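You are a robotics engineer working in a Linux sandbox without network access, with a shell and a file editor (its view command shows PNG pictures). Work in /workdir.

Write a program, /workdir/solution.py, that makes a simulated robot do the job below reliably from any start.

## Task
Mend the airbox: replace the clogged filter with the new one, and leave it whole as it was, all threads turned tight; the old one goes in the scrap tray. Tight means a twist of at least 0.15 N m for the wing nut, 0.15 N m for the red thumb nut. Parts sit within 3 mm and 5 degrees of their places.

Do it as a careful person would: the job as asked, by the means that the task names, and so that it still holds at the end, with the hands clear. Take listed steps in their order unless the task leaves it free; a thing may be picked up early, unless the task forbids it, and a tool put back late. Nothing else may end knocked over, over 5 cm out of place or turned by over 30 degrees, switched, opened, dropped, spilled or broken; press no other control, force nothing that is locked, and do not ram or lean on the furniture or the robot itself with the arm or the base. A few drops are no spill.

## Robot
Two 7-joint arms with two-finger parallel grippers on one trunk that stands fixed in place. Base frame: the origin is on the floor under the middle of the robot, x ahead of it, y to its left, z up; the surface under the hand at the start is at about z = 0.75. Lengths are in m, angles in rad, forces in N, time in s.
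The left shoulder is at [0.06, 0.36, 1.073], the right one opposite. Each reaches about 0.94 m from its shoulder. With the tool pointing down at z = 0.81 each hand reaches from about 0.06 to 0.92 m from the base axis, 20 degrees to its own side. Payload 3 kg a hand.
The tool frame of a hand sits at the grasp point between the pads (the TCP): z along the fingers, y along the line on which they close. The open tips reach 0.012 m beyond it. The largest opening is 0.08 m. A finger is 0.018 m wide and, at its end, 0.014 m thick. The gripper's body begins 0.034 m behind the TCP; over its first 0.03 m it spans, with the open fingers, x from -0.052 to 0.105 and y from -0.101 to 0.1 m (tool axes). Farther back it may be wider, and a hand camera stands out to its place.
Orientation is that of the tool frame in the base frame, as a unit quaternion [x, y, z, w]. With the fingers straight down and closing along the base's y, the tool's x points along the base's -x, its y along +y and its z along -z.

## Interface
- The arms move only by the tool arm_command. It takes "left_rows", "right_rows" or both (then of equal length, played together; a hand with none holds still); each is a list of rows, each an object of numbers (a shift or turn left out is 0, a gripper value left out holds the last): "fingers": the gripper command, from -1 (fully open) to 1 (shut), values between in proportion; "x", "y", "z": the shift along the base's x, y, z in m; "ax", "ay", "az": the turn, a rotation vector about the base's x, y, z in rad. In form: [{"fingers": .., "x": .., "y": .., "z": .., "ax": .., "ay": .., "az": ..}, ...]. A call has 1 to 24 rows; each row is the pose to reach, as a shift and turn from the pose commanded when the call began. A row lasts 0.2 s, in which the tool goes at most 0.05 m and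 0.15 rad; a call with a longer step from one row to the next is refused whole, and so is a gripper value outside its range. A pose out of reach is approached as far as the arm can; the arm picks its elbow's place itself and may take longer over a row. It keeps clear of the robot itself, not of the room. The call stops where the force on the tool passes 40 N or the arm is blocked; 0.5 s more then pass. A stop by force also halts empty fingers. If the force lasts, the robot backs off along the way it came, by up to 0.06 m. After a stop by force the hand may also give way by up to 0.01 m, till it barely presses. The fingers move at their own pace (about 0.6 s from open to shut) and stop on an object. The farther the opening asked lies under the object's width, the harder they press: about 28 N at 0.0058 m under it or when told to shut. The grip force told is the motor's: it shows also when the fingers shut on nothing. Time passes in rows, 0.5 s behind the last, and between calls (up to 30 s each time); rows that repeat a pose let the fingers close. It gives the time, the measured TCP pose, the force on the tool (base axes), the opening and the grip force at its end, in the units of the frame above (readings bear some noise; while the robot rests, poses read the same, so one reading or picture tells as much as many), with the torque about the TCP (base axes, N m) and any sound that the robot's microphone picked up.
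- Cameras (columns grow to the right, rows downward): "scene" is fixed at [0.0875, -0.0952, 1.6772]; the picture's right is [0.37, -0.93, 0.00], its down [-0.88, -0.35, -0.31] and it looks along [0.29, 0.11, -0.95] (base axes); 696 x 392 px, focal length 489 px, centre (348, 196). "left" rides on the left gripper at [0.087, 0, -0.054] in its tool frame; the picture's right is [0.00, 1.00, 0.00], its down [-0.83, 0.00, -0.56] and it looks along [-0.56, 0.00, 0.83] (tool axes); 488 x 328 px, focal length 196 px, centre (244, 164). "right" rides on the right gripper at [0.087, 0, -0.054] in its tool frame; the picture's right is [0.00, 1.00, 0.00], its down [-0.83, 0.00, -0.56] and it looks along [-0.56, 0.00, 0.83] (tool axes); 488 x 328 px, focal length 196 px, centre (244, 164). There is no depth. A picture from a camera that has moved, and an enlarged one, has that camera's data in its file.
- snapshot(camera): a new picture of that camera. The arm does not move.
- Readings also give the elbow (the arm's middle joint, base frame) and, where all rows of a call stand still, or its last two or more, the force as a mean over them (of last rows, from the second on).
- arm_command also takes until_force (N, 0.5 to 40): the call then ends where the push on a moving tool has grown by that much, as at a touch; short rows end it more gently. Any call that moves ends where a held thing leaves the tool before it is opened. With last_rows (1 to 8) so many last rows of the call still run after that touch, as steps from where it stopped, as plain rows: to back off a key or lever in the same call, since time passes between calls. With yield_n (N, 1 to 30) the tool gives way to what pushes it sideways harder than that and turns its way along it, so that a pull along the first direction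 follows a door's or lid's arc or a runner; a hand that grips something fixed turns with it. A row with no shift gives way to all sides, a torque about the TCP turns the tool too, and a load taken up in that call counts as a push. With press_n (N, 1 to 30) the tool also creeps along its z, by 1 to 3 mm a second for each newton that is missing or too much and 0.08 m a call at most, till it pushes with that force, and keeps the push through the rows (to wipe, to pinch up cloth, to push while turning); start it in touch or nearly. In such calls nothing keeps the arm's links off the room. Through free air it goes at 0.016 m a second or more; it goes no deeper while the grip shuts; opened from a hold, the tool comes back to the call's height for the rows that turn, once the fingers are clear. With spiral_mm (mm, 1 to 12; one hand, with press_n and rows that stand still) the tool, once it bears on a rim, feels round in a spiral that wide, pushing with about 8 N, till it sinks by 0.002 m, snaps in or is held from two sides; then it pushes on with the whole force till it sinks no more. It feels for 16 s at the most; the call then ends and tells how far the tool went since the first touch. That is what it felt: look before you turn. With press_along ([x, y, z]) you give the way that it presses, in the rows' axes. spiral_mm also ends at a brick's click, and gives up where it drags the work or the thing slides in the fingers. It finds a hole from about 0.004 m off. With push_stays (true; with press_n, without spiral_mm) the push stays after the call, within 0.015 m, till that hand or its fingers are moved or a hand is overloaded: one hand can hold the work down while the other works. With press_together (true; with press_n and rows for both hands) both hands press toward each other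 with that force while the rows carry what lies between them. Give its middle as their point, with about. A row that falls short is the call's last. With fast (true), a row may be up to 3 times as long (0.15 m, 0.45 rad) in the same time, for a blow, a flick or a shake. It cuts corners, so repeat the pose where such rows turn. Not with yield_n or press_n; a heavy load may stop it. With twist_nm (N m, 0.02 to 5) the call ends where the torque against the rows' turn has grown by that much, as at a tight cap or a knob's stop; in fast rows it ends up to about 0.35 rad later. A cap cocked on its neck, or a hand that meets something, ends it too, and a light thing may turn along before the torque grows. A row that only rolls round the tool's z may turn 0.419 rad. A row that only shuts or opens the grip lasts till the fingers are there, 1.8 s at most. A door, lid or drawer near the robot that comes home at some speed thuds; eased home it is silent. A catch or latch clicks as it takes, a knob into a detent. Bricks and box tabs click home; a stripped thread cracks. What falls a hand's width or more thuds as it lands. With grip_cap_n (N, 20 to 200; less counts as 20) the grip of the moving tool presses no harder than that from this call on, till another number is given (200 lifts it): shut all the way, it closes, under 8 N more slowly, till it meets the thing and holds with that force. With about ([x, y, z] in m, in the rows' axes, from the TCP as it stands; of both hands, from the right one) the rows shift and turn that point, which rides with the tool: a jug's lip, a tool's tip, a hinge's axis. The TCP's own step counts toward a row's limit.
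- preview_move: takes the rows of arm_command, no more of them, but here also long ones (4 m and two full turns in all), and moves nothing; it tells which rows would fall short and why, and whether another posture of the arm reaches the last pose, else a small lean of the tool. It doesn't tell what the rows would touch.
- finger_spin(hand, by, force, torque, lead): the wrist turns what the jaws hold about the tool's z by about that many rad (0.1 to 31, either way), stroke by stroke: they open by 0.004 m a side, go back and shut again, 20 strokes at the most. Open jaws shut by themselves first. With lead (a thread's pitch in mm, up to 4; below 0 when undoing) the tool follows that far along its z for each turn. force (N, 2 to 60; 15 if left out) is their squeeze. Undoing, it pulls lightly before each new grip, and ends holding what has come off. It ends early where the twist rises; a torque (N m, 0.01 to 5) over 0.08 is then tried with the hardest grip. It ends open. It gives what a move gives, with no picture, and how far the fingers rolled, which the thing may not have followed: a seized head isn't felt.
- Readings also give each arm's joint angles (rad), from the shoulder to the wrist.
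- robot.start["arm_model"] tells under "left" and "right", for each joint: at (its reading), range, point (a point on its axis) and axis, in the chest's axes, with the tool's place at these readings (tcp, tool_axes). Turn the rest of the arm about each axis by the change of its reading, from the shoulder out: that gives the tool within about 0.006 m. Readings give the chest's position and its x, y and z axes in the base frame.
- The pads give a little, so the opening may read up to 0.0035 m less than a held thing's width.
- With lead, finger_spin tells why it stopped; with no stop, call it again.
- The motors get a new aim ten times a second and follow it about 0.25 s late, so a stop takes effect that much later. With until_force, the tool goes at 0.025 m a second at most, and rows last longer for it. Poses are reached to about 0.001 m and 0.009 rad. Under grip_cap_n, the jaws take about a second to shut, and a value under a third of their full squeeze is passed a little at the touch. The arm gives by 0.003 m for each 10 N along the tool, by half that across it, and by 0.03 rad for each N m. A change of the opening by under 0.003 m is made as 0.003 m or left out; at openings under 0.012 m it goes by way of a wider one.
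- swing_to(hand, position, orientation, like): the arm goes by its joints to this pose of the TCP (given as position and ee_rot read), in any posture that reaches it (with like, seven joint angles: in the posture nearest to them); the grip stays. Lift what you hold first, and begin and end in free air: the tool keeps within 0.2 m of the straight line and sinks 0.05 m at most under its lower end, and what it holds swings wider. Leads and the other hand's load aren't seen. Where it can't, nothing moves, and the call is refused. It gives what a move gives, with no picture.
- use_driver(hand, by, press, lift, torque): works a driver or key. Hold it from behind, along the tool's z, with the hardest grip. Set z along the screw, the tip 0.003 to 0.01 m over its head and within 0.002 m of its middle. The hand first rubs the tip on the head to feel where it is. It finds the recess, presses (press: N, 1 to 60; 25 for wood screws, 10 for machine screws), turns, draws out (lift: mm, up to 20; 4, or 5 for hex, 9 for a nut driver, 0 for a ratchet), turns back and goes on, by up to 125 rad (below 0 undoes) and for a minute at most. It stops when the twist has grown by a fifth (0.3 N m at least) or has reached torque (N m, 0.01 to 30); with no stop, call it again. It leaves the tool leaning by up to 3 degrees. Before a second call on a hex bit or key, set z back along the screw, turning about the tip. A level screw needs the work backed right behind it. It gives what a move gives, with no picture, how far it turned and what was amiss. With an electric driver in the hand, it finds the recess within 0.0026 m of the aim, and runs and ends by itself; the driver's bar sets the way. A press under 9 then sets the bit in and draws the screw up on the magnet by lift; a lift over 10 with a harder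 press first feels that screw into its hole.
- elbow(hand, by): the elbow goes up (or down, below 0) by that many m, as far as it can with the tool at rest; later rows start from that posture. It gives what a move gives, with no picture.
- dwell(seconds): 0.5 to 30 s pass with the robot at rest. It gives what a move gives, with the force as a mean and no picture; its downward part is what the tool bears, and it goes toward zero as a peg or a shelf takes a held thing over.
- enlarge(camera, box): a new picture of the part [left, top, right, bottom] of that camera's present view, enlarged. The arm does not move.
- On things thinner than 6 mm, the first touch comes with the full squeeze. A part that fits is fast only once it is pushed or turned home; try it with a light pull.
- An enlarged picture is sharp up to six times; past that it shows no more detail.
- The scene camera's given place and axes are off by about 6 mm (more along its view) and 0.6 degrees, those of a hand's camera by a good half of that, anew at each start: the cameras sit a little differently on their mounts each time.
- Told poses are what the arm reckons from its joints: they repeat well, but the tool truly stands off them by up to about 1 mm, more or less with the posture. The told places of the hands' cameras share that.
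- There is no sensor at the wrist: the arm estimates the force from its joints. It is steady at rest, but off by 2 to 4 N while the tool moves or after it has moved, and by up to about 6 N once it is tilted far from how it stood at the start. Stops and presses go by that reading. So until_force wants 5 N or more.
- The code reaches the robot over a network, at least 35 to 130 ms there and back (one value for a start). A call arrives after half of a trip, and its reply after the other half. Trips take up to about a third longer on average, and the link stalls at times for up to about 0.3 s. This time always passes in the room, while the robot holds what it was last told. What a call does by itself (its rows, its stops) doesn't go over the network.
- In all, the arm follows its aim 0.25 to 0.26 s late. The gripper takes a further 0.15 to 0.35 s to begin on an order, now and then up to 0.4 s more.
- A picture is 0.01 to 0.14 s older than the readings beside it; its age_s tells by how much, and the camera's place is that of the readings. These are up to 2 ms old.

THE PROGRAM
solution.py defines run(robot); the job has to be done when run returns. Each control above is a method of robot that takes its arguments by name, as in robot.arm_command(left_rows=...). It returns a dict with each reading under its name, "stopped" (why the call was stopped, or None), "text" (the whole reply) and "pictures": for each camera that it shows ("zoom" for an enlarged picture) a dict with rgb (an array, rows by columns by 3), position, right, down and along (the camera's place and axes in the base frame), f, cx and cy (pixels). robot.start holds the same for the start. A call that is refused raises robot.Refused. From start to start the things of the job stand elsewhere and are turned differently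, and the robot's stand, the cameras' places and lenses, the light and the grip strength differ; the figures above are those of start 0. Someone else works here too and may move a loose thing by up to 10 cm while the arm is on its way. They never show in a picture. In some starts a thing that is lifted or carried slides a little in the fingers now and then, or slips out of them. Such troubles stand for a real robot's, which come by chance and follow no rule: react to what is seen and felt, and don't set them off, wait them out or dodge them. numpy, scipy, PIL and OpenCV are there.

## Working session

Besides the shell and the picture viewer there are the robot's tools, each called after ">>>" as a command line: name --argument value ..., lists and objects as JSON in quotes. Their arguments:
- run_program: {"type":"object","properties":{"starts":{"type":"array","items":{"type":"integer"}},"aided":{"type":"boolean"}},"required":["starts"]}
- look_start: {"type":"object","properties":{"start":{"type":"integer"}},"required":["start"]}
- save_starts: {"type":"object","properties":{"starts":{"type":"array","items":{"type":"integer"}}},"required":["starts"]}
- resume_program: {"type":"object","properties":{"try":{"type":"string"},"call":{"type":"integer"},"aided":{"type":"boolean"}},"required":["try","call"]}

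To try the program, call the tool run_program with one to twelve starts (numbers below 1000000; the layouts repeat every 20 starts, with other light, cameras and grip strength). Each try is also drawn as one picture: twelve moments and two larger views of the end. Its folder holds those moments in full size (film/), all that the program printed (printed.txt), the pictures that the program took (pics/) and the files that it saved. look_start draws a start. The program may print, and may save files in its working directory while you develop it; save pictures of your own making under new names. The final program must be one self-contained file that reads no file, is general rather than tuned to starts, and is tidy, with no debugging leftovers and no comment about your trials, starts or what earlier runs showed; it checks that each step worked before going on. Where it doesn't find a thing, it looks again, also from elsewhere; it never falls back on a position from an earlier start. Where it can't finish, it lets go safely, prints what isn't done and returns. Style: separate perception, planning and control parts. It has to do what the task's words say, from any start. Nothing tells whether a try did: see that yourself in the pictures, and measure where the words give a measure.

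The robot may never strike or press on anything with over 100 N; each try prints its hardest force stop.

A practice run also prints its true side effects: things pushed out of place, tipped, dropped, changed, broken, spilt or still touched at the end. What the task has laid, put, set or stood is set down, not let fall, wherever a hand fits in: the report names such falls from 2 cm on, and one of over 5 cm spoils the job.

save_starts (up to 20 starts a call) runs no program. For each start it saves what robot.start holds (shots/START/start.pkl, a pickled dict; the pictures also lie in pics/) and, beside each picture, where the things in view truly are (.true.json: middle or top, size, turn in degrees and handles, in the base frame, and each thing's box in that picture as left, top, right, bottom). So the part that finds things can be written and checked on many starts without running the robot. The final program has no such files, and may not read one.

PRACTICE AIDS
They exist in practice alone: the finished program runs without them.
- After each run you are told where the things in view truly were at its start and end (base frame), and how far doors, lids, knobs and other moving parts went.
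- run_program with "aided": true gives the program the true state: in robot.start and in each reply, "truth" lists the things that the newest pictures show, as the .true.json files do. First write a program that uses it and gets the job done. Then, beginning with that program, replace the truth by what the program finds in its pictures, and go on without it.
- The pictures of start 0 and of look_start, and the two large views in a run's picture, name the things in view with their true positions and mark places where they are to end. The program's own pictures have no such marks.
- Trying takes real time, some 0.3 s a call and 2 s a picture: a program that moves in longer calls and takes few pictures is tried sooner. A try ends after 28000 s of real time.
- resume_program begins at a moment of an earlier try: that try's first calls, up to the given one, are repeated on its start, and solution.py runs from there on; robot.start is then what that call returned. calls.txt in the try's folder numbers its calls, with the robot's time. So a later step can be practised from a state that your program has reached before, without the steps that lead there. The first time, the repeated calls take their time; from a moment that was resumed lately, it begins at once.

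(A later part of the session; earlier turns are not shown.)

```bash
cd /workdir && cat src/3_perception.py
```

```text
# ----------------------------------------------------------------------------
# Perception
# ----------------------------------------------------------------------------


def ramp(values, low, high):
    return np.clip((values - low) / (high - low), 0, 1)


class View:
    """A picture with its camera, and the (model, pose) pairs that ride on the hand or stand about."""

    def __init__(self, picture, mount_error=None, riders=(), others=()):
        self.rgb = np.asarray(picture["rgb"])
        self.f, self.centre = picture["f"], np.array([picture["cx"], picture["cy"]]) - 0.5
        axes = np.array([picture["right"], picture["down"], picture["along"]], float).T
        self.told = Pose(picture["position"], Rotation.from_matrix(axes).as_matrix())
        self.pose = self.told * (mount_error or Pose())
        self.riders, self.blockers = list(riders), [*riders, *others]
        self.size = np.array(self.rgb.shape[1::-1])
        self.tone = cv2.GaussianBlur(np.log(self.rgb.astype(np.float32) + 30), (0, 0), 0.7)
        self._maps = {}

    def project(self, points):
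        q = self.pose.local(points)
        return self.centre + self.f * q[..., :2] / np.maximum(q[..., 2:], 1e-3)

    def shows(self, points, border=3):
        pixels = self.project(points)
        return ((pixels > border) & (pixels < self.size - 1 - border)).all(-1)

    def at_height(self, pixels, z):
        """Where the rays of these pixels meet the level z."""
        flat = (np.asarray(pixels, float) - self.centre) / self.f
        rays = np.concatenate([flat, np.ones_like(flat[..., :1])], -1) @ self.pose.R.T
        return self.pose.p + rays * (z - self.pose.p[2]) / np.minimum(rays[..., 2:], -1e-3)

    def scale(self, point):
        """Pixels to the metre at that point."""
        return self.f / max(self.pose.local(point)[2], 0.02)

    def normals(self, points, tangents):
        along = self.project(points + 1e-4 * tangents) - self.project(points)
        along /= np.linalg.norm(along, axis=-1, keepdims=True) + 1e-12
        return np.stack([-along[..., 1], along[..., 0]], -1)

    def sample(self, image, points):
        """The image's values where the points show; 0 outside the picture."""
        pixels = np.rint(self.project(points)).astype(int)
        u, v = pixels[..., 0], pixels[..., 1]
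        inside = (u >= 0) & (u < self.size[0]) & (v >= 0) & (v < self.size[1])
        return image[v * inside, u * inside] * inside

    def clear(self, but=None):
        """1 at the pixels that nothing on the hand covers."""
        riders = [(model, pose) for model, pose in self.riders if model is not but]
        key = ("clear", len(riders))
        if key not in self._maps:
            mask = np.ones(self.rgb.shape[:2], np.uint8)
            for model, pose in riders:
                for solid in model.solids:
                    pixels = np.clip(self.project(pose.apply(solid.hull)), -1e4, 1e4).astype(np.int32)
                    cv2.fillConvexPoly(mask, cv2.convexHull(pixels), 0)
            self._maps[key] = mask.astype(np.float32)
        return self._maps[key]

    def tint(self, name):
        """Per pixel how much it has that colour (0 to 1)."""
        if name not in self._maps:
            r, g, b = np.log(cv2.GaussianBlur(self.rgb.astype(np.float32), (0, 0), 0.7) + 6).transpose(2, 0, 1)
            redness, yellowness = r - g, g - b
            self._maps[name] = {
                "red": ramp(redness - 0.4 * np.maximum(yellowness, 0), 0.4, 0.65),
                "yellow": ramp(yellowness - 0.5 * redness, 0.45, 0.7),
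                "brass": ramp(yellowness - redness, 0.15, 0.35),
                "blue": ramp(-redness - yellowness, 0.3, 0.6),
            }[name]
        return self._maps[name]

    def edge_field(self, blur):
        """Per pixel the doubled angle of the colour gradient, as a complex number: near 1 in size on clean edges."""
        blur = round(max(blur, 0.7) * 2) / 2
        if blur not in self._maps:
            tone = cv2.GaussianBlur(self.tone, (0, 0), max(0.5, 0.4 * blur))
            gx, gy = (cv2.Scharr(tone, cv2.CV_32F, *d) / 32 for d in ((1, 0), (0, 1)))
            power = (gx * gx + gy * gy).sum(2)
            floor = 6 * np.percentile(power, 40) + 1e-6
            real, imaginary, power = (cv2.GaussianBlur(image, (0, 0), blur) for image in
                                      ((gx * gx - gy * gy).sum(2), 2 * (gx * gy).sum(2), power))
            self._maps[blur] = ((real + 1j * imaginary) / (power + floor)).astype(np.complex64)
        return self._maps[blur]

    def agreement(self, points, tangents, blur=1.0, shifts=np.zeros((1, 3))):
        """For each shift and edge point how well the picture shows such an edge there (-1 to 1)."""
        n = self.normals(points, tangents)
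        field = self.sample(self.edge_field(blur), points + shifts[:, None])
        return (field * (n[:, 0] - 1j * n[:, 1]) ** 2).real

    def nearest_edges(self, pixels, normals, reach):
        """Along each normal, the offset of the likeliest edge (pixels) and a weight for it."""
        offsets = np.arange(-np.ceil(2 * reach) - 1, np.ceil(2 * reach) + 1.1, 0.5)
        side = np.stack([normals[:, 1], -normals[:, 0]], -1)
        profile = 0
        for k in (-1.5, 0, 1.5):
            at = (pixels + k * side)[:, None] + offsets[:, None] * normals[:, None]
            at = at.astype(np.float32)
            profile = profile + cv2.remap(self.tone, at[..., 0], at[..., 1], cv2.INTER_CUBIC,
                                          borderMode=cv2.BORDER_REPLICATE) / 3
        slope = np.linalg.norm(profile[:, 2:] - profile[:, :-2], axis=2)
        before, here, after = slope[:, :-2], slope[:, 1:-1], slope[:, 2:]
        offsets = offsets[2:-2]
        strength = here / (here + 0.06)
        merit = ((here >= before) & (here > after)) * strength * np.exp(-0.5 * (offsets / reach) ** 2)
        k, rows = merit.argmax(1), np.arange(len(pixels))
        a, b, c = before[rows, k], here[rows, k], after[rows, k]
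        fine = np.clip(0.25 * (a - c) / np.minimum(a - 2 * b + c, -1e-9), -0.25, 0.25)
        return offsets[k] + fine, strength[rows, k] ** 2 * (merit[rows, k] > 0)


ALL_WAYS = np.eye(6)
ON_A_LEVEL = ALL_WAYS[[0, 1, 5]]
ON_A_LEVEL_ROUND = ALL_WAYS[[0, 1]]


def solve_edges(place, count, reaches):
    """Fit parameters so that model edges lie on picture edges.

    place(x) gives a list of (view, points, tangents); reaches are the search widths in metres.
    """
    x = np.zeros(count)
    for reach in reaches:
        targets = []
        for view, points, tangents in place(x):
            pixels, normals = view.project(points), view.normals(points, tangents)
            width = max(reach * view.scale(points.mean(0)), 1.0)
            offsets, weights = view.nearest_edges(pixels, normals, width)
            targets.append((pixels + offsets[:, None] * normals, normals, weights, width))

        def misses(x):
            return np.concatenate([((view.project(points) - goal) * normals).sum(1) / width
                                   for (view, points, _), (goal, normals, _, width) in zip(place(x), targets)])

        weights = np.concatenate([t[2] for t in targets])
        miss = misses(x)
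        slopes = np.array([(misses(x + 1e-5 * e) - miss) / 1e-5 for e in np.eye(count)]).T
        step = np.zeros(count)
        for softness in (1.0, 0.6, 0.4, 0.4):
            w = weights / (1 + ((miss + slopes @ step) / softness) ** 2) ** 2
            normal = slopes.T @ (w[:, None] * slopes)
            step = -np.linalg.solve(normal + 1e-4 * np.diag(np.diag(normal)) + 30 * np.eye(count),
                                    slopes.T @ (w * miss))
        x = x + step
    return x


def likeness(model, pose, views, shifts=np.zeros((1, 3)), slack=0.0, most=400):
    """How well the views show the model at the pose moved by each shift: about 0 by chance, 1 at best."""
    edges = paint = shown = expected = 0
    for view in views:
        points, tangents = model.seen_edges(pose, view) if len(shifts) == 1 else model.facing_edges(pose, view.pose.p)
        every = len(points) // most + 1
        points, tangents = pose.apply(points[::every]), tangents[::every] @ pose.R.T
        mask = view.clear(model)
        clear = view.sample(mask, points + shifts[:, None]) if len(shifts) > 1 else np.ones((1, len(points)))
        marks = view.agreement(points, tangents, max(1.0, slack * view.scale(pose.p)), shifts)
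        edges, shown, expected = edges + (marks * clear).sum(1), shown + clear.sum(1), expected + len(points)
        if model.tint:
            spots = pose.apply(model.paint) + shifts[:, None]
            share = view.sample(view.tint(model.tint) * mask, spots).sum(1) / (view.sample(mask, spots).sum(1) + 0.5)
            paint = paint + share * clear.sum(1)
    count = np.maximum(shown, 0.5 * expected) + 5
    return (edges + paint) / (2 * count) if model.tint else edges / count


def refine(model, pose, views, ways, reach=0.002):
    """Move the pose in the given ways (rows: shift, turn) onto the edges that the views show."""
    for reaches in ([reach] * 2 + [0.6 * reach] * 2, [0.0007, 0.0005, 0.0004, 0.0003, 0.0003]):
        seen = [(view, *model.seen_edges(pose, view)) for view in views]
        seen = [s for s in seen if len(s[1]) >= 8]
        if not seen:
            break

        def shifted(x, start=pose):
            return start.moved(*np.split(x @ ways, 2))

        def place(x):
            at = shifted(x)
            return [(view, at.apply(points), tangents @ at.R.T) for view, points, tangents in seen]

        pose = shifted(solve_edges(place, len(ways), reaches))
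    return pose


def search(model, views, guess, span, swing=None, step=None, keep=3):
    """Find the model on the level of the guess, within span of it and turned by swing at most.

    Gives the best pose and its likeness.
    """
    distance = min(np.linalg.norm(view.pose.p - guess.p) for view in views)
    step = step or max(model.radius / 25, 2 / max(view.scale(guess.p) for view in views), span / 40)
    angles = [0.0]
    if model.symmetry:
        swing = min(np.inf if swing is None else swing, model.symmetry / 2)
        angles = np.linspace(-swing, swing, 2 * int(np.ceil(swing * model.radius / step / 1.5)) + 1)
    tiles = int(np.ceil(span / (0.2 * distance)))
    ticks = np.arange(-span / tiles, span / tiles + step / 2, step)
    shifts = np.array([(x, y, 0) for x in ticks for y in ticks])
    middles = (2 * np.arange(tiles) + 1 - tiles) * span / tiles
    found = []
    for x, y, angle in product(middles, middles, angles):
        pose = guess.moved((x, y, 0), (0, 0, angle))
        scores = likeness(model, pose, views, shifts, 0.6 * step, most=90)
        found += [(scores[k], pose.moved(shifts[k])) for k in np.argsort(-scores)[:8]]
    starts = []
    for _, pose in sorted(found, key=lambda f: -f[0]):
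        if len(starts) < keep and all(np.abs(pose.apply(model.hull) - other.apply(model.hull)).max() > 2.5 * step
                                      for other in starts):
            starts.append(pose)
    ways = ON_A_LEVEL if model.symmetry else ON_A_LEVEL_ROUND
    poses = [refine(model, pose, views, ways, max(step, 0.001)) for pose in starts]
    return max(((pose, float(likeness(model, pose, views)[0])) for pose in poses), key=lambda f: f[1])


def blobs(view, tint, z, smallest, largest):
    """Places on the level z of the patches of that colour whose area (square metres) is within the bounds."""
    count, _, stats, middles = cv2.connectedComponentsWithStats((view.tint(tint) * view.clear() > 0.5).astype(np.uint8))
    places = [(view.at_height(middles[k], z), stats[k, cv2.CC_STAT_AREA]) for k in range(1, count)]
    places.sort(key=lambda p: -p[1])
    return [place for place, area in places if smallest < area / view.scale(place) ** 2 < largest]


def find_coloured(model, views, z):
    """The best match of a coloured thing that stands on the level z, anywhere in the views."""
    area = np.pi * model.radius ** 2
    places = [p for view in views for p in blobs(view, model.tint, z + 0.8 * model.height, 0.15 * area, 3 * area)[:4]]
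    found = [search(model, views, Pose((*p[:2], z)), 0.6 * model.radius, keep=1) for p in places if p[0] < 0.8]
    return max(found, key=lambda f: f[1], default=(None, 0.0))


def find_closed_box(cover, views):
    """The cover on the box, by its two red nuts. Gives its pose and likeness."""
    found = []
    for view in views:
        nuts = blobs(view, "red", BENCH + RIM + 0.018, 0.0002, 0.0012)[:8]
        for a, b in product(nuts, nuts):
            if abs(np.linalg.norm(a - b) - 2 * STUD_Y) < 0.015 and a[1] > b[1]:
                guess = Pose.level(*(a + b)[:2] / 2, BENCH + RIM, np.arctan2(b[0] - a[0], a[1] - b[1]))
                pose = refine(cover, guess, [view], ON_A_LEVEL, 0.005)
                found.append((pose, float(likeness(cover, pose, [view], slack=0.003)[0])))
    return max(found, key=lambda f: f[1], default=(None, 0.0))


def find_bench_corner(views, box, tray):
    """The bench's front left corner, from the edges where its light top ends: before the box and left of the tray.

    Gives its pose and the weaker edge's contrast.
    """
    def contrast(points, inward):
        total = 0
        for view in views:
            tone = view.tone.mean(2)
            inner, outer = points + 0.005 * inward, points - 0.005 * inward
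            shown = view.sample(view.clear(), inner) * view.sample(view.clear(), outer)
            total = total + (np.clip(view.sample(tone, inner) - view.sample(tone, outer), 0, 0.3) * shown).mean(1)
        return total / 0.3 / len(views)

    found = []
    for yaw in np.arange(-0.2, 0.201, 0.02):
        frame = Pose.level(box.p[0], box.p[1], BENCH, yaw)
        fronts = np.arange(-0.35, -0.06, 0.002)
        lefts = max(frame.local(tray.p)[1], 0.05) + np.arange(0.04, 0.35, 0.002)
        front = contrast(frame.apply([[(x, y, 0) for y in np.arange(-0.45, 0.25, 0.01)] for x in fronts]), frame.R[:, 0])
        x0 = fronts[front.argmax()]
        left = contrast(frame.apply([[(x0 + x, y, 0) for x in np.arange(0, 0.25, 0.01)] for y in lefts]), -frame.R[:, 1])
        found.append((frame * Pose((x0, lefts[left.argmax()], 0)), front.max(), left.max()))
    pose, front, left = max(found, key=lambda f: 2 * f[1] + f[2])
    return pose, float(min(front, left))


def calibrate(views, model, pose, error):
    """Fit the hand camera's true place on its mount, from views of one thing out of several hand poses."""
    for reaches in ([0.006, 0.005, 0.004, 0.003, 0.002], [0.0015, 0.001, 0.0007], [0.0005, 0.0004, 0.0003, 0.0003]):
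        for view in views:
            view.pose = view.told * error
        chosen = [view for view in views if view.scale(pose.p) * reaches[0] < 15]
        seen = [(view, *model.seen_edges(pose, view)) for view in chosen]
        seen = [s for s in seen if len(s[1]) >= 8]

        def changed(x, error=error, pose=pose):
            return error.moved(x[:3], x[3:6]), pose.moved((x[6], x[7], 0), (0, 0, x[8]))

        def place(x):
            mount, at = changed(x)
            for view in views:
                view.pose = view.told * mount
            return [(view, at.apply(points), tangents @ at.R.T) for view, points, tangents in seen]

        x = solve_edges(place, 9, reaches)
        place(x)
        error, pose = changed(x)
    return error, pose


class Camera:
    """A hand camera, with what has been learnt about its place on the mount."""

    def __init__(self, robot, name):
        self.robot, self.name, self.error = robot, name, Pose()

    def view(self, riders, others):
        return View(self.robot.snapshot(camera=self.name)["pictures"][self.name], self.error, riders, others)

    def close_up(self, view, point, radius):
        """An enlarged picture of the ball of that radius, while the hand still stands as for the view."""
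        half = view.size / view.size[1] * np.clip(radius * view.scale(point), view.size[1] / 12, view.size[1] / 2)
        middle = np.clip(view.project(point) + 0.5, half, view.size - half)
        box = np.rint(np.r_[middle - half, middle + half]).astype(int).tolist()
        picture = self.robot.enlarge(camera=self.name, box=box)["pictures"]["zoom"]
        return View(picture, self.error, view.riders, view.blockers[len(view.riders):])
```

```bash
cd /workdir && cat src/4_planning.py src/5_control.py
```

```text
# ----------------------------------------------------------------------------
# Planning
# ----------------------------------------------------------------------------

SHOULDER = np.array([0.06, -0.36])
REACH = (0.275, 0.79)
# The motorbike's crash bar, from the bench's front left corner; heights are over the bench.
CRASH_BAR = np.array([(0.45, -0.71, 0.195), (0.38, -0.745, 0.196), (0.335, -0.81, 0.22), (0.26, -0.86, 0.26),
                      (0.195, -0.91, 0.32), (0.167, -0.90, 0.41), (0.175, -0.886, 0.48), (0.217, -0.877, 0.53),
                      (0.29, -0.87, 0.555), (0.49, -0.85, 0.55)])


class Thing:
    """Something on the bench, and where it was last seen."""

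    def __init__(self, name, model, bulk=None):
        self.name, self.model, self.bulk = name, model, bulk or model.solids
        self.pose = None

    def distance(self, points, pose=None):
        local = (pose or self.pose).local(points)
        return np.min([solid.distance(local) for solid in self.bulk], axis=0)


class Part(Thing):
    """A thing that the hand takes: with the TCP grip_z over its underside, the jaws go from ready to width."""

    def __init__(self, name, model, grip_z, ready, width, bulk=None):
        super().__init__(name, model, bulk)
        self.grip_z, self.ready, self.width = grip_z, ready, width

    @property
    def spread(self):
        """Is it held from inside?"""
        return self.ready < self.width

    def usual_hold(self):
        """Its pose in the tool frame when it is taken just right."""
        return Pose((0, 0, self.grip_z), DOWN)


class Slope:
    """The leaflet's leaning face, and all behind it."""

    @staticmethod
    def distance(q):
        ahead = -0.818 * (q[..., 0] + 0.094) + 0.575 * q[..., 2]
        return corner_distance(np.stack([ahead, np.abs(q[..., 1]) - 0.21, q[..., 2] - 0.265], -1))


class World:
    """All that is known about the bench."""

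    def __init__(self):
        self.corner = None
        self.housing = Thing("housing", housing_model(),
                             [Box((-0.072, -0.105, 0), (0.072, 0.105, RIM)), Box((-0.098, -0.08, 0), (0.098, 0.08, 0.055)),
                              Box((-0.005, -0.085, 0), (0.005, 0.085, STUD_TOP))])
        self.tray = Thing("scrap tray", tray_model(), [Box((-0.0625, -0.0625, 0), (0.0625, 0.0625, 0.03))])
        self.leaflet = Thing("leaflet", leaflet_model(), [Slope()])
        self.cover = Part("cover", cover_model(), 0.02, 0.074, 0.054)
        self.thumb_nuts = [Part(f"{side} thumb nut", thumb_nut_model(), 0.014, 0.036, 0.023) for side in ("right", "left")]
        self.wing_nut = Part("wing nut", wing_nut_model(), 0.0135, 0.046, 0.0333)
        self.plate = Part("end plate", plate_model(), 0.017, 0.044, 0.0253)
        self.old_filter = Part("clogged filter", filter_model(), 0.059, 0.011, 0.021)
        self.new_filter = Part("new filter", filter_model("yellow"), 0.059, 0.011, 0.021)
        self.parts = [self.cover, self.plate, *self.thumb_nuts, self.wing_nut, self.old_filter, self.new_filter]

    def obstacles(self, but=None):
        """(thing, pose) of all that stands somewhere."""
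        return [(thing, thing.pose) for thing in [self.housing, self.tray, self.leaflet] + self.parts
                if thing.pose is not None and thing is not but]


def hand_balls(opening, load=None):
    """Balls (tool frame: x, y, z, radius) that fill the hand, the wrist and the points of a load."""
    balls = [(0, side * (opening / 2 + out), z, radius) for side in (-1, 1)
             for out, z, radius in ((0.007, 0.001, 0.011), (0.014, -0.018, 0.016))]
    body = [(x, y) for x in (-0.052, 0, 0.04) for y in (-0.1, -0.05, 0, 0.05, 0.1)] + [(0.105, -0.022), (0.105, 0.022), (0.07, 0)]
    balls += [(x, y, z, 0.0) for x, y in body for z in (-0.034, -0.085)]
    balls += [(0, 0, z, radius) for z, radius in ((-0.14, 0.085), (-0.2, 0.07), (-0.26, 0.075), (-0.33, 0.075))]
    if load is not None:
        low, high = load.model.hull.min(0), load.model.hull.max(0)
        grid = np.array([(x, y, 0) for x in np.linspace(low[0], high[0], 5) for y in np.linspace(low[1], high[1], 7)])
        grid[:, :2] *= np.minimum(1, load.model.radius / (np.linalg.norm(grid, axis=1) + 1e-9))[:, None]
        balls += [(*p, 0.0) for p in load.usual_hold().apply(grid)]
    return np.array(balls)


def clearance(world, obstacles, balls, places):
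    """The least gap between the upright hand at each place (x, y, z, yaw) and anything that it must not touch."""
    places = np.atleast_2d(places)
    c, s = np.cos(places[:, 3:]), np.sin(places[:, 3:])
    x, y, z = (balls[:, :3] @ DOWN).T
    points = places[:, None, :3] + np.stack([c * x - s * y, s * x + c * y, z + 0 * c], -1)
    gaps = np.min([thing.distance(points, pose) for thing, pose in obstacles], axis=0)
    bar = world.corner.apply(np.vstack([np.linspace(a, b, 3) for a, b in zip(CRASH_BAR, CRASH_BAR[1:])]))
    gaps = np.minimum(gaps, cKDTree(bar).query(points)[0] - 0.03)
    radius = np.linalg.norm(places[:, :2] - SHOULDER, axis=1)
    return np.where((radius > REACH[0]) & (radius < REACH[1]), (gaps - balls[:, 3]).min(1), -1.0)


def route(world, obstacles, balls, start, goal, margin=0.015):
    """Waypoints (x, y, z, yaw) from start to goal, as low as is safe: up, across and down. None if there is no way."""
    start, goal = np.array(start, float), np.array(goal, float)
    across = np.array([start[1] - goal[1], goal[0] - start[0], 0, 0])
    across /= np.linalg.norm(across) + 1e-9
    floor = max(start[2], goal[2])
    options = [(rise + 0.7 * abs(bend), floor + rise, bend) for rise in np.arange(0, max(1.02 - floor, 0.001), 0.012)
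               for bend in (0, -0.04, 0.04, -0.08, 0.08, -0.14, 0.14)]
    best = (-np.inf, None)
    for _, z, bend in sorted(options):
        corners = [start, (start + goal) / 2 + bend * across, goal] if bend else [start, goal]
        corners = [np.r_[c[:2], z, c[3]] for c in corners]
        places = np.vstack([np.linspace(a, b, int(max(np.linalg.norm((b - a)[:2]) / 0.012, abs(b[3] - a[3]) / 0.12)) + 2)
                            for a, b in zip(corners, corners[1:])])
        gap = clearance(world, obstacles, balls, places).min()
        if gap >= margin:
            return corners + [goal]
        best = max(best, (gap, corners + [goal]), key=lambda b: b[0])
    return best[1] if best[0] > 0.003 else None


def parking_places(world, part):
    """Hand places (x, y, z, yaw) that would set the part on the bench within reach, and its gap to the bench's edges."""
    places = np.array([(x, y, part.grip_z, yaw) for x in np.arange(0.035, 0.38, 0.012) for y in np.arange(-0.9, -0.03, 0.012)
                       for yaw in np.arange(-2, 6, 0.5 if part is world.cover else 1) * np.pi / 6])
    c, s = np.abs(np.cos(places[:, 3])), np.abs(np.sin(places[:, 3]))
    half_x, half_y = np.abs(part.model.hull[:, :2]).max(0)
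    edge_gap = np.minimum(places[:, 0] - np.minimum(c * half_x + s * half_y, part.model.radius),
                          -places[:, 1] - np.minimum(s * half_x + c * half_y, part.model.radius))
    places = np.c_[world.corner.apply(places[:, :3]), places[:, 3] + world.corner.yaw]
    radius = np.linalg.norm(places[:, :2] - SHOULDER, axis=1)
    keep = (edge_gap > -0.005) & (radius > REACH[0] + 0.012) & (radius < REACH[1] - 0.04)
    return places[keep], edge_gap[keep]


def plan_parking(world, parts, reserved=()):
    """A free spot on the bench for each of the parts, big ones first: {part: (x, y, z, yaw of the hand)}."""
    box = world.housing.pose
    spots, taken = {}, list(reserved)
    for part in sorted(parts, key=lambda p: -p.model.radius):
        places, edge_gap = parking_places(world, part)
        obstacles = world.obstacles(but=part) + taken
        middle_gap = np.min([thing.distance(places[:, :3] - (0, 0, part.grip_z), pose) for thing, pose in obstacles], axis=0)
        keep = middle_gap > np.abs(part.model.hull[:, :2]).max(0).min() + 0.006
        places, edge_gap = places[keep], edge_gap[keep]
        balls = hand_balls(part.ready, part)
        gap = clearance(world, obstacles, balls, places)
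        for rise in (0.11, 0.055):
            gap[gap > 0] = np.minimum(gap[gap > 0], clearance(world, obstacles, balls, places[gap > 0] + (0, 0, rise, 0)))
        wanted_edge_gap = 0.02 if part is world.cover else 0.11 - part.model.radius
        cost = (0.4 * np.linalg.norm(places[:, :2] - box.p[:2], axis=1) + 0.015 * np.abs(places[:, 3])
                + 400 * np.maximum(0.035 - gap, 0) ** 2 + 40 * np.maximum(wanted_edge_gap - edge_gap, 0) ** 2)
        for k in [k for k in np.argsort(cost) if gap[k] > 0.006][:120:6]:
            over = places[k] + (0, 0, 0.11, 0)
            if route(world, obstacles, balls, (*box.p[:2], over[2], box.yaw), over):
                spots[part] = places[k]
                taken.append((part, Pose.level(*places[k, :2], BENCH, places[k, 3])))
                break
    return spots


# ----------------------------------------------------------------------------
# Control
# ----------------------------------------------------------------------------

FULL_OPENING = 0.08
ROLL_ROW = 0.405
WRIST_MIDDLE = -0.785
GIVE = 0.0003  # metres that the arm gives for each newton along the tool


def steps(start, end, most):
    """Even steps from start (left out) to end."""
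    return np.linspace(start, end, int(np.ceil(abs(end - start) / most)) + 1)[1:].tolist()


def finger_command(opening):
    return float(np.clip(1 - 2 * opening / FULL_OPENING, -1, 1))


class Arm:
    """One arm, with its last readings and the pose that it is commanded to (aim, aim_yaw)."""

    def __init__(self, robot, side):
        self.robot, self.side = robot, side
        self.read(robot.start)
        self.aim, self.aim_yaw = self.pose, self.yaw

    def read(self, reply):
        def value(name):
            return np.array(reply[f"{self.side}_{name}"], float)

        self.pose = Pose(value("position"), Rotation.from_quat(value("ee_rot")).as_matrix())
        self.force, self.twist = value("contact_force"), value("moment")[2]
        self.opening, self.squeeze = float(value("grip_width")), float(value("grip_force"))
        self.stopped = reply.get("stopped")
        q = value("joint angles")
        rough = (q[0] + q[2] - q[6]) * (1 if self.side == "right" else -1)
        self.yaw = rough + wrap(self.pose.yaw - rough)
        self.wrist = q[6]

    def command(self, rows, goal, goal_yaw, **options):
        """Play the rows. True if they ran to their end."""
        self.read(self.robot.arm_command(**{f"{self.side}_rows": rows}, **options))
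        self.aim, self.aim_yaw = goal, goal_yaw
        short = np.linalg.norm(self.pose.p - goal.p) > 0.012 or abs(self.yaw - goal_yaw) > 0.1
        if self.stopped or short or "press_n" in options:
            self.aim, self.aim_yaw = self.pose, self.yaw
        return not (self.stopped or short)

    def trust_readings(self):
        """In free air the hand stands at its aim: drop an aim that has strayed from the readings."""
        if np.abs(self.pose.p - self.aim.p).max() > 0.0013:
            self.aim, self.aim_yaw = self.pose, self.yaw

    def move(self, position, yaw=None, lean=(0, 0, 0), opening=None, step=0.035, **options):
        """Go in a straight line, in rows of at most step metres. True if nothing stopped the hand."""
        yaw = self.aim_yaw if yaw is None else yaw
        start, start_yaw = self.aim, self.aim_yaw
        start_lean = turn_vector(start.R @ hand_pose(start.p, start_yaw).R.T)
        shift, leaning = np.asarray(position, float) - start.p, np.asarray(lean, float) - start_lean
        count = int(max(1, np.ceil(np.linalg.norm(shift) / step),
                        np.ceil((abs(yaw - start_yaw) + np.linalg.norm(leaning)) / 0.14)))
        for first in range(0, count, 20):
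            rows = []
            for k in range(first + 1, min(first + 20, count) + 1):
                row_yaw = start_yaw + (yaw - start_yaw) * k / count
                pose = hand_pose(start.p + shift * k / count, row_yaw, start_lean + leaning * k / count)
                values = np.r_[pose.p - self.aim.p, turn_vector(pose.R @ self.aim.R.T)]
                rows.append(dict(zip(("x", "y", "z", "ax", "ay", "az"), values.tolist())))
            if opening is not None:
                rows[0]["fingers"] = finger_command(opening)
            if not self.command(rows, pose, row_yaw, **options):
                return False
        return True

    def roll(self, yaw):
        """Roll the upright hand in place."""
        angle = yaw - self.aim_yaw
        rows = [{"az": a} for a in steps(0, angle, ROLL_ROW)]
        return not rows or self.command(rows, self.aim.moved(spin=(0, 0, angle)), yaw)

    def grip(self, opening, **options):
        self.command([{"fingers": finger_command(opening)}], self.aim, self.aim_yaw, **options)

    def lower(self, position, yaw=None, lean=(0, 0, 0), **options):
        """Like move, but it makes up for how far the hand now stands beside its aim."""
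        lag = np.clip(self.aim.p - self.pose.p, -0.0015, 0.0015)
        return self.move(np.asarray(position) + lag, yaw, lean, **options)

    def regrip(self, opening, position, yaw, sweep=0.0):
        """Open, go to the position and roll to the yaw, shut, and then roll by the sweep, all in one call."""
        shift = dict(zip("xyz", (position - self.aim.p).tolist()))
        back = yaw - self.aim_yaw
        rows = [{"fingers": finger_command(opening)}, shift]
        rows += [{**shift, "az": a} for a in steps(0, back, ROLL_ROW)]
        rows += [{**shift, "az": back, "fingers": 1}]
        rows += [{**shift, "az": a} for a in steps(back, back + sweep, ROLL_ROW)]
        return self.command(rows, Pose(position, turn((0, 0, back + sweep)) @ self.aim.R), yaw + sweep)

    def twist_pressing(self, angles, press, **options):
        """Roll through the angles while pressing down, so that the work stays put; then take the push off again."""
        rows = [{"az": a} for a in [0.0, 0.0] + angles]
        went = self.command(rows, self.aim.moved(spin=(0, 0, angles[-1])), self.aim_yaw + angles[-1], press_n=press, **options)
        if self.force[2] > 4:
            self.command([{"z": self.force[2] * GIVE}], self.aim, self.aim_yaw)
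        return went

    @property
    def middle_yaw(self):
        """The yaw at which the wrist stands in the middle of its range."""
        return self.yaw + self.wrist - WRIST_MIDDLE
```

```bash
cd /workdir && cat src/6_job.py dev/spy.py dev/build.sh
```

```text
# ----------------------------------------------------------------------------
# The job
# ----------------------------------------------------------------------------

PITCH = 0.001 / (2 * np.pi)  # metres that a nut travels per radian
THREAD = 39.0  # radians from tight to off
HOVER = 0.045


class Failure(Exception):
    """The job cannot go on."""


class Slipped(Exception):
    """The held part has left the fingers."""


class Job:
    def __init__(self, robot):
        self.arm, self.spare = Arm(robot, "right"), Arm(robot, "left")
        self.camera = Camera(robot, "right")
        self.world = world = World()
        self.held = self.hold = None
        self.spots = {}
        self.seats = {world.cover: (0, 0, RIM), world.plate: (0, 0, 0.062), world.wing_nut: (0, 0, 0.077),
                      world.old_filter: (0, 0, 0.004), world.new_filter: (0, 0, 0.004),
                      world.thumb_nuts[0]: (0, -STUD_Y, 0.074), world.thumb_nuts[1]: (0, STUD_Y, 0.074)}
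        self.inside = []

    # Looking

    def view(self):
        riders = [(fingers_model(self.arm.opening), self.arm.pose)]
        if self.held:
            riders.append((self.held.model, self.arm.pose * self.hold))
        return self.camera.view(riders, [(thing.model, pose) for thing, pose in self.world.obstacles()])

    def seat(self, part):
        return self.world.housing.pose * Pose(self.seats[part])

    def set_housing(self, pose):
        """Note where the housing stands; the parts in it go along."""
        change = pose * self.world.housing.pose.inverse()
        self.world.housing.pose = pose
        for part in self.inside:
            part.pose = change * part.pose

    def survey(self):
        world, arm = self.world, self.arm
        self.spare.move((*self.spare.aim.p[:2], 1.15))
        self.spare.move((0.32, 0.58, 1.15), 0)
        arm.move((*arm.aim.p[:2], 1.12))
        views = []
        for y in (-0.2, 0.03):
            arm.move((0.42, y, 1.10), 0, (0, 0.3, 0))
            views.append(self.view())
        box, score = find_closed_box(world.cover.model, views)
        close = []
        for y, z, roll in ((0, 0.18, 0), (0, 0.09, 0), (0, 0.09, np.pi), (0, 0.09, np.pi / 2), (STUD_Y, 0.07, 0), (-STUD_Y, 0.07, 0)):
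            if abs(box.yaw + roll - arm.aim_yaw) > 1:
                arm.roll(box.yaw + roll)
            arm.move(box.apply((0, y, z)), box.yaw + roll)
            close.append(self.view())
            close.append(self.camera.close_up(close[-1], box.apply((0, 0, 0.02)), 0.045))
        self.camera.error, box = calibrate(views + close, world.cover.model, box, Pose())
        world.housing.pose = box.moved((0, 0, -RIM))
        self.inside = [world.cover, *world.thumb_nuts]
        for part in self.inside:
            part.pose = self.seat(part)
        world.tray.pose, _ = find_coloured(world.tray.model, views, BENCH)
        world.new_filter.pose, _ = find_coloured(world.new_filter.model, views, BENCH)
        world.corner, _ = find_bench_corner(views, box, world.tray.pose)
        world.leaflet.pose, _ = search(world.leaflet.model, views, Pose((box.p[0] + 0.28, box.p[1], BENCH)), 0.18, 0.35)
        self.spots = plan_parking(world, world.parts[:5])

    def details(self, thing, pose):
        """The balls (middle, radius) that are worth a close-up."""
        if thing is self.world.housing:
            return [(pose.apply((0, y, 0.08)), 0.02) for y in (-STUD_Y, STUD_Y)]
        if thing is self.world.cover:
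            return [(pose.apply((0, 0, 0.02)), 0.04)]
        if thing is self.world.tray:
            return []
        return [(pose.apply((0, 0, 0.7 * thing.model.height)), thing.model.radius + 0.008)]

    def sight(self, thing, view=None, span=0.012, swing=0.15):
        """Look for the thing near where it is thought to be. Gives its pose, or None."""
        view = view or self.view()
        pose, score = search(thing.model, [view], thing.pose, span, swing)
        if score > 0.2:
            views = [view] + [self.camera.close_up(view, *ball) for ball in self.details(thing, pose)]
            pose = refine(thing.model, pose, views, ON_A_LEVEL if thing.model.symmetry else ON_A_LEVEL_ROUND, 0.001)
            score = likeness(thing.model, pose, views)[0]
        note("sight", thing, pose, score)
        return pose if score > 0.35 else None

    def locate(self, thing, view=None, swing=0.15):
        """Update the thing's pose. True if it was where it was thought to be."""
        pose = self.sight(thing, view, swing=swing)
        near = pose is not None
        if not near:
            self.arm.move(self.arm.aim.p + (0, 0, 0.09))
            pose = self.sight(thing, span=0.13, swing=np.pi)
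            if pose is None:
                raise Failure(f"the {thing.name} was not found")
        if thing is self.world.housing:
            self.set_housing(pose)
        elif thing is self.world.cover and thing in self.inside:
            self.set_housing(pose.moved((0, 0, -RIM)))
        else:
            thing.pose = pose
        return near

    def measure_hold(self, view):
        """Find how the part lies in the fingers."""
        part = self.held
        pose = self.arm.pose * self.hold
        views = [view] + [self.camera.close_up(view, *ball) for ball in self.details(part, pose)]
        x, y, z = self.arm.pose.R.T
        ways = [np.r_[x, 0, 0, 0], np.r_[y, 0, 0, 0], np.r_[z, 0, 0, 0], np.r_[0, 0, 0, y]]
        if part is self.world.cover:
            ways += [np.r_[0, 0, 0, z], np.r_[0, 0, 0, x]]
        pose = refine(part.model, pose, views, np.array(ways), 0.0015)
        score = likeness(part.model, pose, views)[0]
        self.hold = self.arm.pose.inverse() * pose
        note("hold", part, pose, score, self.hold)

    # Moving

    def check_hold(self):
        if self.held and abs(self.arm.opening - self.held.width) > 0.004:
            raise Slipped

    def travel(self, goal, opening=None):
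        """Go to the place (x, y, z, yaw) over or round all that is known."""
        arm = self.arm
        if opening is not None and abs(opening - arm.opening) > 0.003:
            arm.grip(opening)
        way = route(self.world, self.world.obstacles(), hand_balls(arm.opening, self.held), (*arm.aim.p, arm.aim_yaw), goal)
        if way is None:
            raise Failure("no safe way for the hand")
        for place in way:
            if np.abs(place - (*arm.aim.p, arm.aim_yaw)).max() > 0.001:
                if np.linalg.norm(place[:3] - arm.aim.p) < 0.01 and abs(place[3] - arm.aim_yaw) > 0.5:
                    arm.roll(place[3])
                went = arm.move(place[:3], place[3], step=0.03)
                self.check_hold()
                if not went:
                    raise Failure(f"the hand was stopped on its way: {arm.stopped}")
                arm.trust_readings()

    def grip_yaw(self, part):
        """The hand's yaw for taking the part."""
        world = self.world
        if part in self.inside:
            return part.pose.yaw if part is world.cover else world.housing.pose.yaw
        yaws = part.pose.yaw + np.array([-np.pi, 0, np.pi]) if part.model.symmetry else np.arange(-2, 6) * np.pi / 6
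        places = np.array([(*part.pose.p[:2], part.pose.p[2] + part.grip_z, yaw) for yaw in yaws if -1.3 < yaw < 3.2])
        gaps = np.min([clearance(world, world.obstacles(but=part), hand_balls(part.ready), places + (0, 0, rise, 0))
                       for rise in (0, HOVER, 0.11)], axis=0)
        return places[np.argmax(np.minimum(gaps, 0.03) - 0.002 * np.abs(places[:, 3])), 3]

    def reach_for(self, part, yaw=None):
        """Find the part and bring the open fingers round it."""
        arm = self.arm
        for _ in range(5):
            hand_yaw = self.grip_yaw(part) if yaw is None else yaw
            self.travel((*part.pose.p[:2], part.pose.p[2] + part.grip_z + HOVER, hand_yaw), part.ready)
            if not self.locate(part, swing=np.pi if part is self.world.wing_nut else 0.15):
                continue
            if part.model.symmetry:
                hand_yaw += wrap(part.pose.yaw - hand_yaw, np.pi)
            goal = part.pose.p + part.grip_z * UP
            arm.move(goal + 0.035 * UP, hand_yaw)
            arm.move(goal + 0.022 * UP)
            if arm.lower(goal, until_force=8, step=0.004):
                return
            arm.move(goal + HOVER * UP)
        raise Failure(f"the hand did not get round the {part.name}")

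    def shut_on(self, part):
        self.arm.grip(part.width + 0.009 if part.spread else 0.0)
        return abs(self.arm.opening - part.width) < 0.003

    def take_over(self, part):
        """The part is in the fingers from now on."""
        hold = self.arm.pose.inverse() * part.pose
        self.held = part
        self.hold = Pose((hold.p[0], 0, hold.p[2]), DOWN)
        part.pose = None
        if part in self.inside:
            self.inside.remove(part)

    def lift_clear(self, rise):
        went = self.arm.move(self.arm.aim.p + rise * UP, step=0.012)
        self.check_hold()
        return went

    def pick(self, part):
        for _ in range(3):
            self.reach_for(part)
            if self.shut_on(part):
                inside = part in self.inside
                underside = part.pose.p[2]
                self.take_over(part)
                self.lift_clear(BENCH + STUD_TOP + 0.018 - underside if inside else 0.02)
                return
            self.arm.grip(part.ready)
            self.arm.move(self.arm.aim.p + HOVER * UP)
        raise Failure(f"the {part.name} could not be gripped")

    def let_go(self, pose):
        part, self.held = self.held, None
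        self.arm.grip(0.008 if part.spread else part.ready)
        part.pose = pose
        self.arm.move(self.arm.aim.p + HOVER * UP, step=0.015)

    def tool_for(self, underside, yaw):
        """The TCP's position, yaw and lean that bring the held part upright onto the point."""
        level = hand_pose((0, 0, 0), yaw)
        axis = (level * self.hold).R[:, 2]
        lean = np.cross(axis, UP)
        if np.linalg.norm(lean) < 0.025:
            lean = np.zeros(3)
        return np.asarray(underside) - hand_pose((0, 0, 0), yaw, lean).apply(self.hold.p), yaw, lean

    def touch_down(self, underside, yaw, start):
        """Lower the part from start metres over the point until it bears. Gives how far over the point that is."""
        arm = self.arm
        position, yaw, lean = self.tool_for(underside, yaw)
        if arm.lower(position + start * UP, yaw, lean, until_force=7, step=0.005):
            arm.lower(position - 0.002 * UP, yaw, lean, until_force=6, step=0.0015)
        self.check_hold()
        return arm.pose.p[2] - position[2]

    def set_down(self, point, yaw):
        part = self.held
        self.travel((point[0], point[1], point[2] + part.grip_z + HOVER, yaw))
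        self.measure_hold(self.view())
        gap = self.touch_down(point, yaw, 0.004)
        note("down", part, gap)
        if gap > 0.003:
            raise Failure(f"something is in the way of the {part.name}")
        self.let_go(Pose.level(*point, yaw))

    def park(self):
        spot = self.spots[self.held]
        self.set_down((spot[0], spot[1], BENCH), spot[3])

    def scrap(self):
        tray = self.world.tray
        for _ in range(3):
            self.travel((*tray.pose.p[:2], BENCH + 0.11, 0.0))
            if self.locate(tray):
                break
        self.set_down(tray.pose.p + 0.004 * UP, 0.0)

    def fit(self, yaw=None, rest=0.0):
        """Put the held part over its stud and lower it until it lies rest metres over its seat."""
        part, arm, world = self.held, self.arm, self.world
        top = BENCH + STUD_TOP
        for attempt in range(5):
            hand_yaw = world.housing.pose.yaw if yaw is None else yaw
            rise = 0.05 if part is world.cover else 0.025
            self.travel((*self.seat(part).p[:2], top + part.grip_z + rise, hand_yaw))
            view = self.view()
            if not self.locate(world.cover if world.cover in self.inside else world.housing, view):
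                continue
            self.measure_hold(view)
            seat = self.seat(part)
            if part in world.thumb_nuts:
                tip = Pose((*seat.p[:2], top))
                stud = stud_model()
                zoom = self.camera.close_up(view, tip.p, 0.01)
                found, score = search(stud, [zoom], tip, 0.003)
                note("stud", (found.p - tip.p) * 1000, score)
                seat = seat.moved(found.p - tip.p)
            if part is world.cover:
                hand_yaw = seat.yaw - (hand_pose((0, 0, 0), 0) * self.hold).yaw
            point = seat.p + rest * UP
            position, hand_yaw, lean = self.tool_for((*point[:2], top), hand_yaw)
            arm.move(position + 0.018 * UP, hand_yaw, lean)
            arm.move(position + 0.009 * UP, hand_yaw, lean)
            arm.lower(position + 0.003 * UP, hand_yaw, lean)
            note("over", (arm.pose.p - position) * 1000)
            if arm.lower(position - 0.004 * UP, hand_yaw, lean, until_force=6, step=0.0015):
                gap = self.touch_down(point, hand_yaw, min(0.004, top - 0.004 - point[2]))
            else:
                gap = arm.pose.p[2] - position[2] + top - point[2]
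            note("fit", part, gap, (arm.pose.p - position)[:2] * 1000)
            if gap < 0.002:
                return seat
            arm.move(position + 0.015 * UP, hand_yaw, lean, step=0.01)
        raise Failure(f"the {part.name} does not go onto its stud")

    def install(self, part):
        self.pick(part)
        seat = self.fit()
        self.let_go(seat)
        self.inside.append(part)

    # Threads

    def stroke_of(self, nut):
        """The sweep of one stroke, and the yaw in its middle."""
        return (np.pi if nut is self.world.wing_nut else 4.0), self.arm.middle_yaw

    def unscrew(self, nut):
        arm = self.arm
        self.reach_for(nut)
        sweep, middle = self.stroke_of(nut)
        seated = nut.pose.p + nut.grip_z * UP
        if not self.shut_on(nut):
            raise Failure(f"the {nut.name} could not be gripped")
        turned = middle + sweep / 2 - arm.aim_yaw
        arm.twist_pressing(steps(0, 0.6, 0.1) + steps(0.6, turned, ROLL_ROW), 20)
        while turned < THREAD + 2:
            if not arm.regrip(nut.ready, seated + min(turned + sweep / 2, THREAD) * PITCH * UP, middle - sweep / 2, sweep):
                raise Failure("stroke stopped")
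            turned += sweep
        nut.pose = nut.pose.moved(THREAD * PITCH * UP)
        self.take_over(nut)
        if not arm.move(arm.aim.p + 0.014 * UP, until_force=8, step=0.002):
            raise Failure(f"the {nut.name} does not come off")
        self.lift_clear(0.015)

    def screw_on(self, nut):
        arm = self.arm
        self.pick(nut)
        seat = self.fit(yaw=1.3, rest=THREAD * PITCH)
        sweep, middle = self.stroke_of(nut)
        seated = np.r_[arm.pose.p[:2], arm.pose.p[2] - THREAD * PITCH]
        self.held, nut.pose = None, seat
        self.inside.append(nut)
        start = arm.yaw
        arm.twist_pressing(steps(0, middle - sweep / 2 - start, 0.2), 6)
        turned = start - arm.yaw
        while turned < THREAD - 4 - sweep:
            if not arm.regrip(nut.ready, seated + (THREAD - turned - sweep / 2) * PITCH * UP, middle + sweep / 2, -sweep):
                raise Failure("stroke stopped")
            turned += sweep
            note("turned", nut, turned, peek=True)
        for _ in range(6):
            arm.regrip(nut.ready, seated + max(THREAD - turned, 0) * PITCH * UP, arm.aim_yaw + np.pi)
            start = arm.yaw
            free = arm.twist_pressing(steps(0, -np.pi, 0.145), 20, twist_nm=0.3)
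            turned += start - arm.yaw
            note("turned", nut, turned, peek=True)
            if not free:
                break
        for _ in range(2):
            start = arm.yaw
            arm.twist_pressing(steps(0, -0.4, 0.02), 22, twist_nm=0.3)
            note("last", nut, start - arm.yaw, peek=True)
        arm.grip(nut.ready)
        arm.move(arm.aim.p + HOVER * UP, step=0.015)

    def run(self):
        world = self.world
        self.survey()
        for nut in world.thumb_nuts:
            self.unscrew(nut)
            self.park()
        self.pick(world.cover)
        self.park()
        self.inside = [world.wing_nut, world.plate, world.old_filter]
        for part in self.inside:
            part.pose = self.seat(part)
        self.unscrew(world.wing_nut)
        self.park()
        self.pick(world.plate)
        self.park()
        self.pick(world.old_filter)
        self.scrap()
        self.install(world.new_filter)
        self.install(world.plate)
        self.screw_on(world.wing_nut)
        self.install(world.cover)
        for nut in world.thumb_nuts:
            self.screw_on(nut)
        self.travel((*world.housing.pose.p[:2], 1.0, 0.0))
        self.view()


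def run(robot):
    try:
        Job(robot).run()
    except Failure as failure:
        print("Not done:", failure)


# ---- dev only ----
import pickle, traceback, time
np.set_printoptions(precision=2, suppress=True, linewidth=200)
class Spy:
    def __init__(s, robot):
        s.r = robot; s.start = robot.start; s.Refused = robot.Refused; s.n = 0; s.truth = robot.start.get('truth') or []; s.f = open('log.txt', 'w'); s.t = 0; s.T = {}
    def log(s, *a): print(*a, file=s.f, flush=True)
    def __getattr__(s, name):
        def call(**kw):
            s.n += 1
            r = getattr(s.r, name)(**kw)
            for p in (r.get('pictures') or {}).values(): p['tag'] = s.n
            if 'truth' in r and name == 'snapshot':
                s.truth = r['truth']
                for t in s.truth:
                    if 'centre' in t and any(k in t['name'] for k in ('new filter', 'tray', 'leaflet', 'filter housing')):
                        o = s.T.get(t['name'])
                        if o and np.abs(np.subtract(o['centre'], t['centre'])).max() > 0.008: s.log('   MOVED', s.n, t['name'], o['centre'], o['yaw'], t['centre'], t['yaw'])
                        s.T[t['name']] = t
            if 'right_position' in r and 'left_rows' not in kw:
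                s.t = r['t']; o = {k: v for k, v in kw.items() if not k.endswith('rows')}
                g = lambda k: r['right_' + k]
                s.log(f"  c{s.n} t{r['t']:.0f} n{len(kw.get('right_rows', []))} {o or ''} p{g('position')} y{Pose(R=Rotation.from_quat(g('ee_rot')).as_matrix()).yaw:.2f} F{g('contact_force')} Mz{g('moment')[2]} w{g('grip_width')} g{g('grip_force')}", (r['stopped'] or '')[:45], r.get('heard') or '')
            return r
        return call
SPY = None; REC = []
KEY = {'cover': 'cover', 'housing': 'filter housing', 'scrap tray': 'scrap tray'}
def truth_of(thing, near):
    key = KEY.get(thing.name, 'thumb' if 'thumb' in thing.name else thing.name)
    c = [t for t in SPY.truth if key in t['name'] and 'centre' in t]
    return min(c, key=lambda t: np.linalg.norm(np.array(t['centre'])[:2] - near[:2]), default=None)
def note(what, *a, peek=False):
    out = []; thing = None
    for x in a:
        if isinstance(x, Thing): thing = x; out.append(x.name)
        elif isinstance(x, Pose) and thing is not None and x is a[1]:
            t = truth_of(thing, x.p); mid = x.apply((0.014 * (thing.name == 'housing'), 0, (thing.model.height if thing.name != 'housing' else .09) / 2))
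            out.append(f"at{np.round(x.p, 4).tolist()} yaw{np.degrees(x.yaw):.1f}" + (f" err{(mid - t['centre']) * 1000} tyaw{t['yaw'] + 90} tilt{t['tilt']}" if t else ''))
        elif isinstance(x, Pose): out.append(f"p{x.p * 1000} r{np.degrees(turn_vector(x.R @ DOWN))}")
        elif isinstance(x, float): out.append(f"{x:.4f}")
        else: out.append(str(x))
    if peek and SPY.start.get('truth') is not None:
        SPY.snapshot(camera='right'); t = truth_of(thing, JOB.arm.pose.p); h = truth_of(JOB.world.housing, JOB.arm.pose.p)
        out.append(f"T{t and (t['centre'], t['yaw'], t['tilt'])} H{h and (h['centre'][:2], h['yaw'])}")
    SPY.log(f"{what} c{SPY.n}", *out)
_vi = View.__init__
def _view_init(self, picture, *a, **k):
    _vi(self, picture, *a, **k)
    if 'tag' in picture:
        names = {id(t.model): t.name for t in JOB.world.parts + [JOB.world.housing, JOB.world.tray, JOB.world.leaflet]}
        pk = lambda L: [(names.get(id(m), 'fingers'), p.p, p.R) for m, p in L]
        REC.append(dict(tag=picture['tag'], err=(JOB.camera.error.p, JOB.camera.error.R), opening=JOB.arm.opening, riders=pk(self.riders), others=pk(self.blockers[len(self.riders):]), truth=SPY.truth))
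View.__init__ = _view_init
_ji = Job.__init__
def _job_init(self, robot):
    global JOB
    JOB = self; _ji(self, robot)
Job.__init__ = _job_init
_run = run
def run(robot):
    global SPY
    SPY = Spy(robot); t0 = time.process_time()
    try: _run(SPY)
    except Exception:
        SPY.log(traceback.format_exc()); print(traceback.format_exc()[-300:])
    pickle.dump(REC, open('views.pkl', 'wb')); print(f'cpu {time.process_time() - t0:.0f}')
cd /workdir; cat src/[1-9]_*.py dev/spy.py $1 > solution.py; python3 -c "import solution"
```

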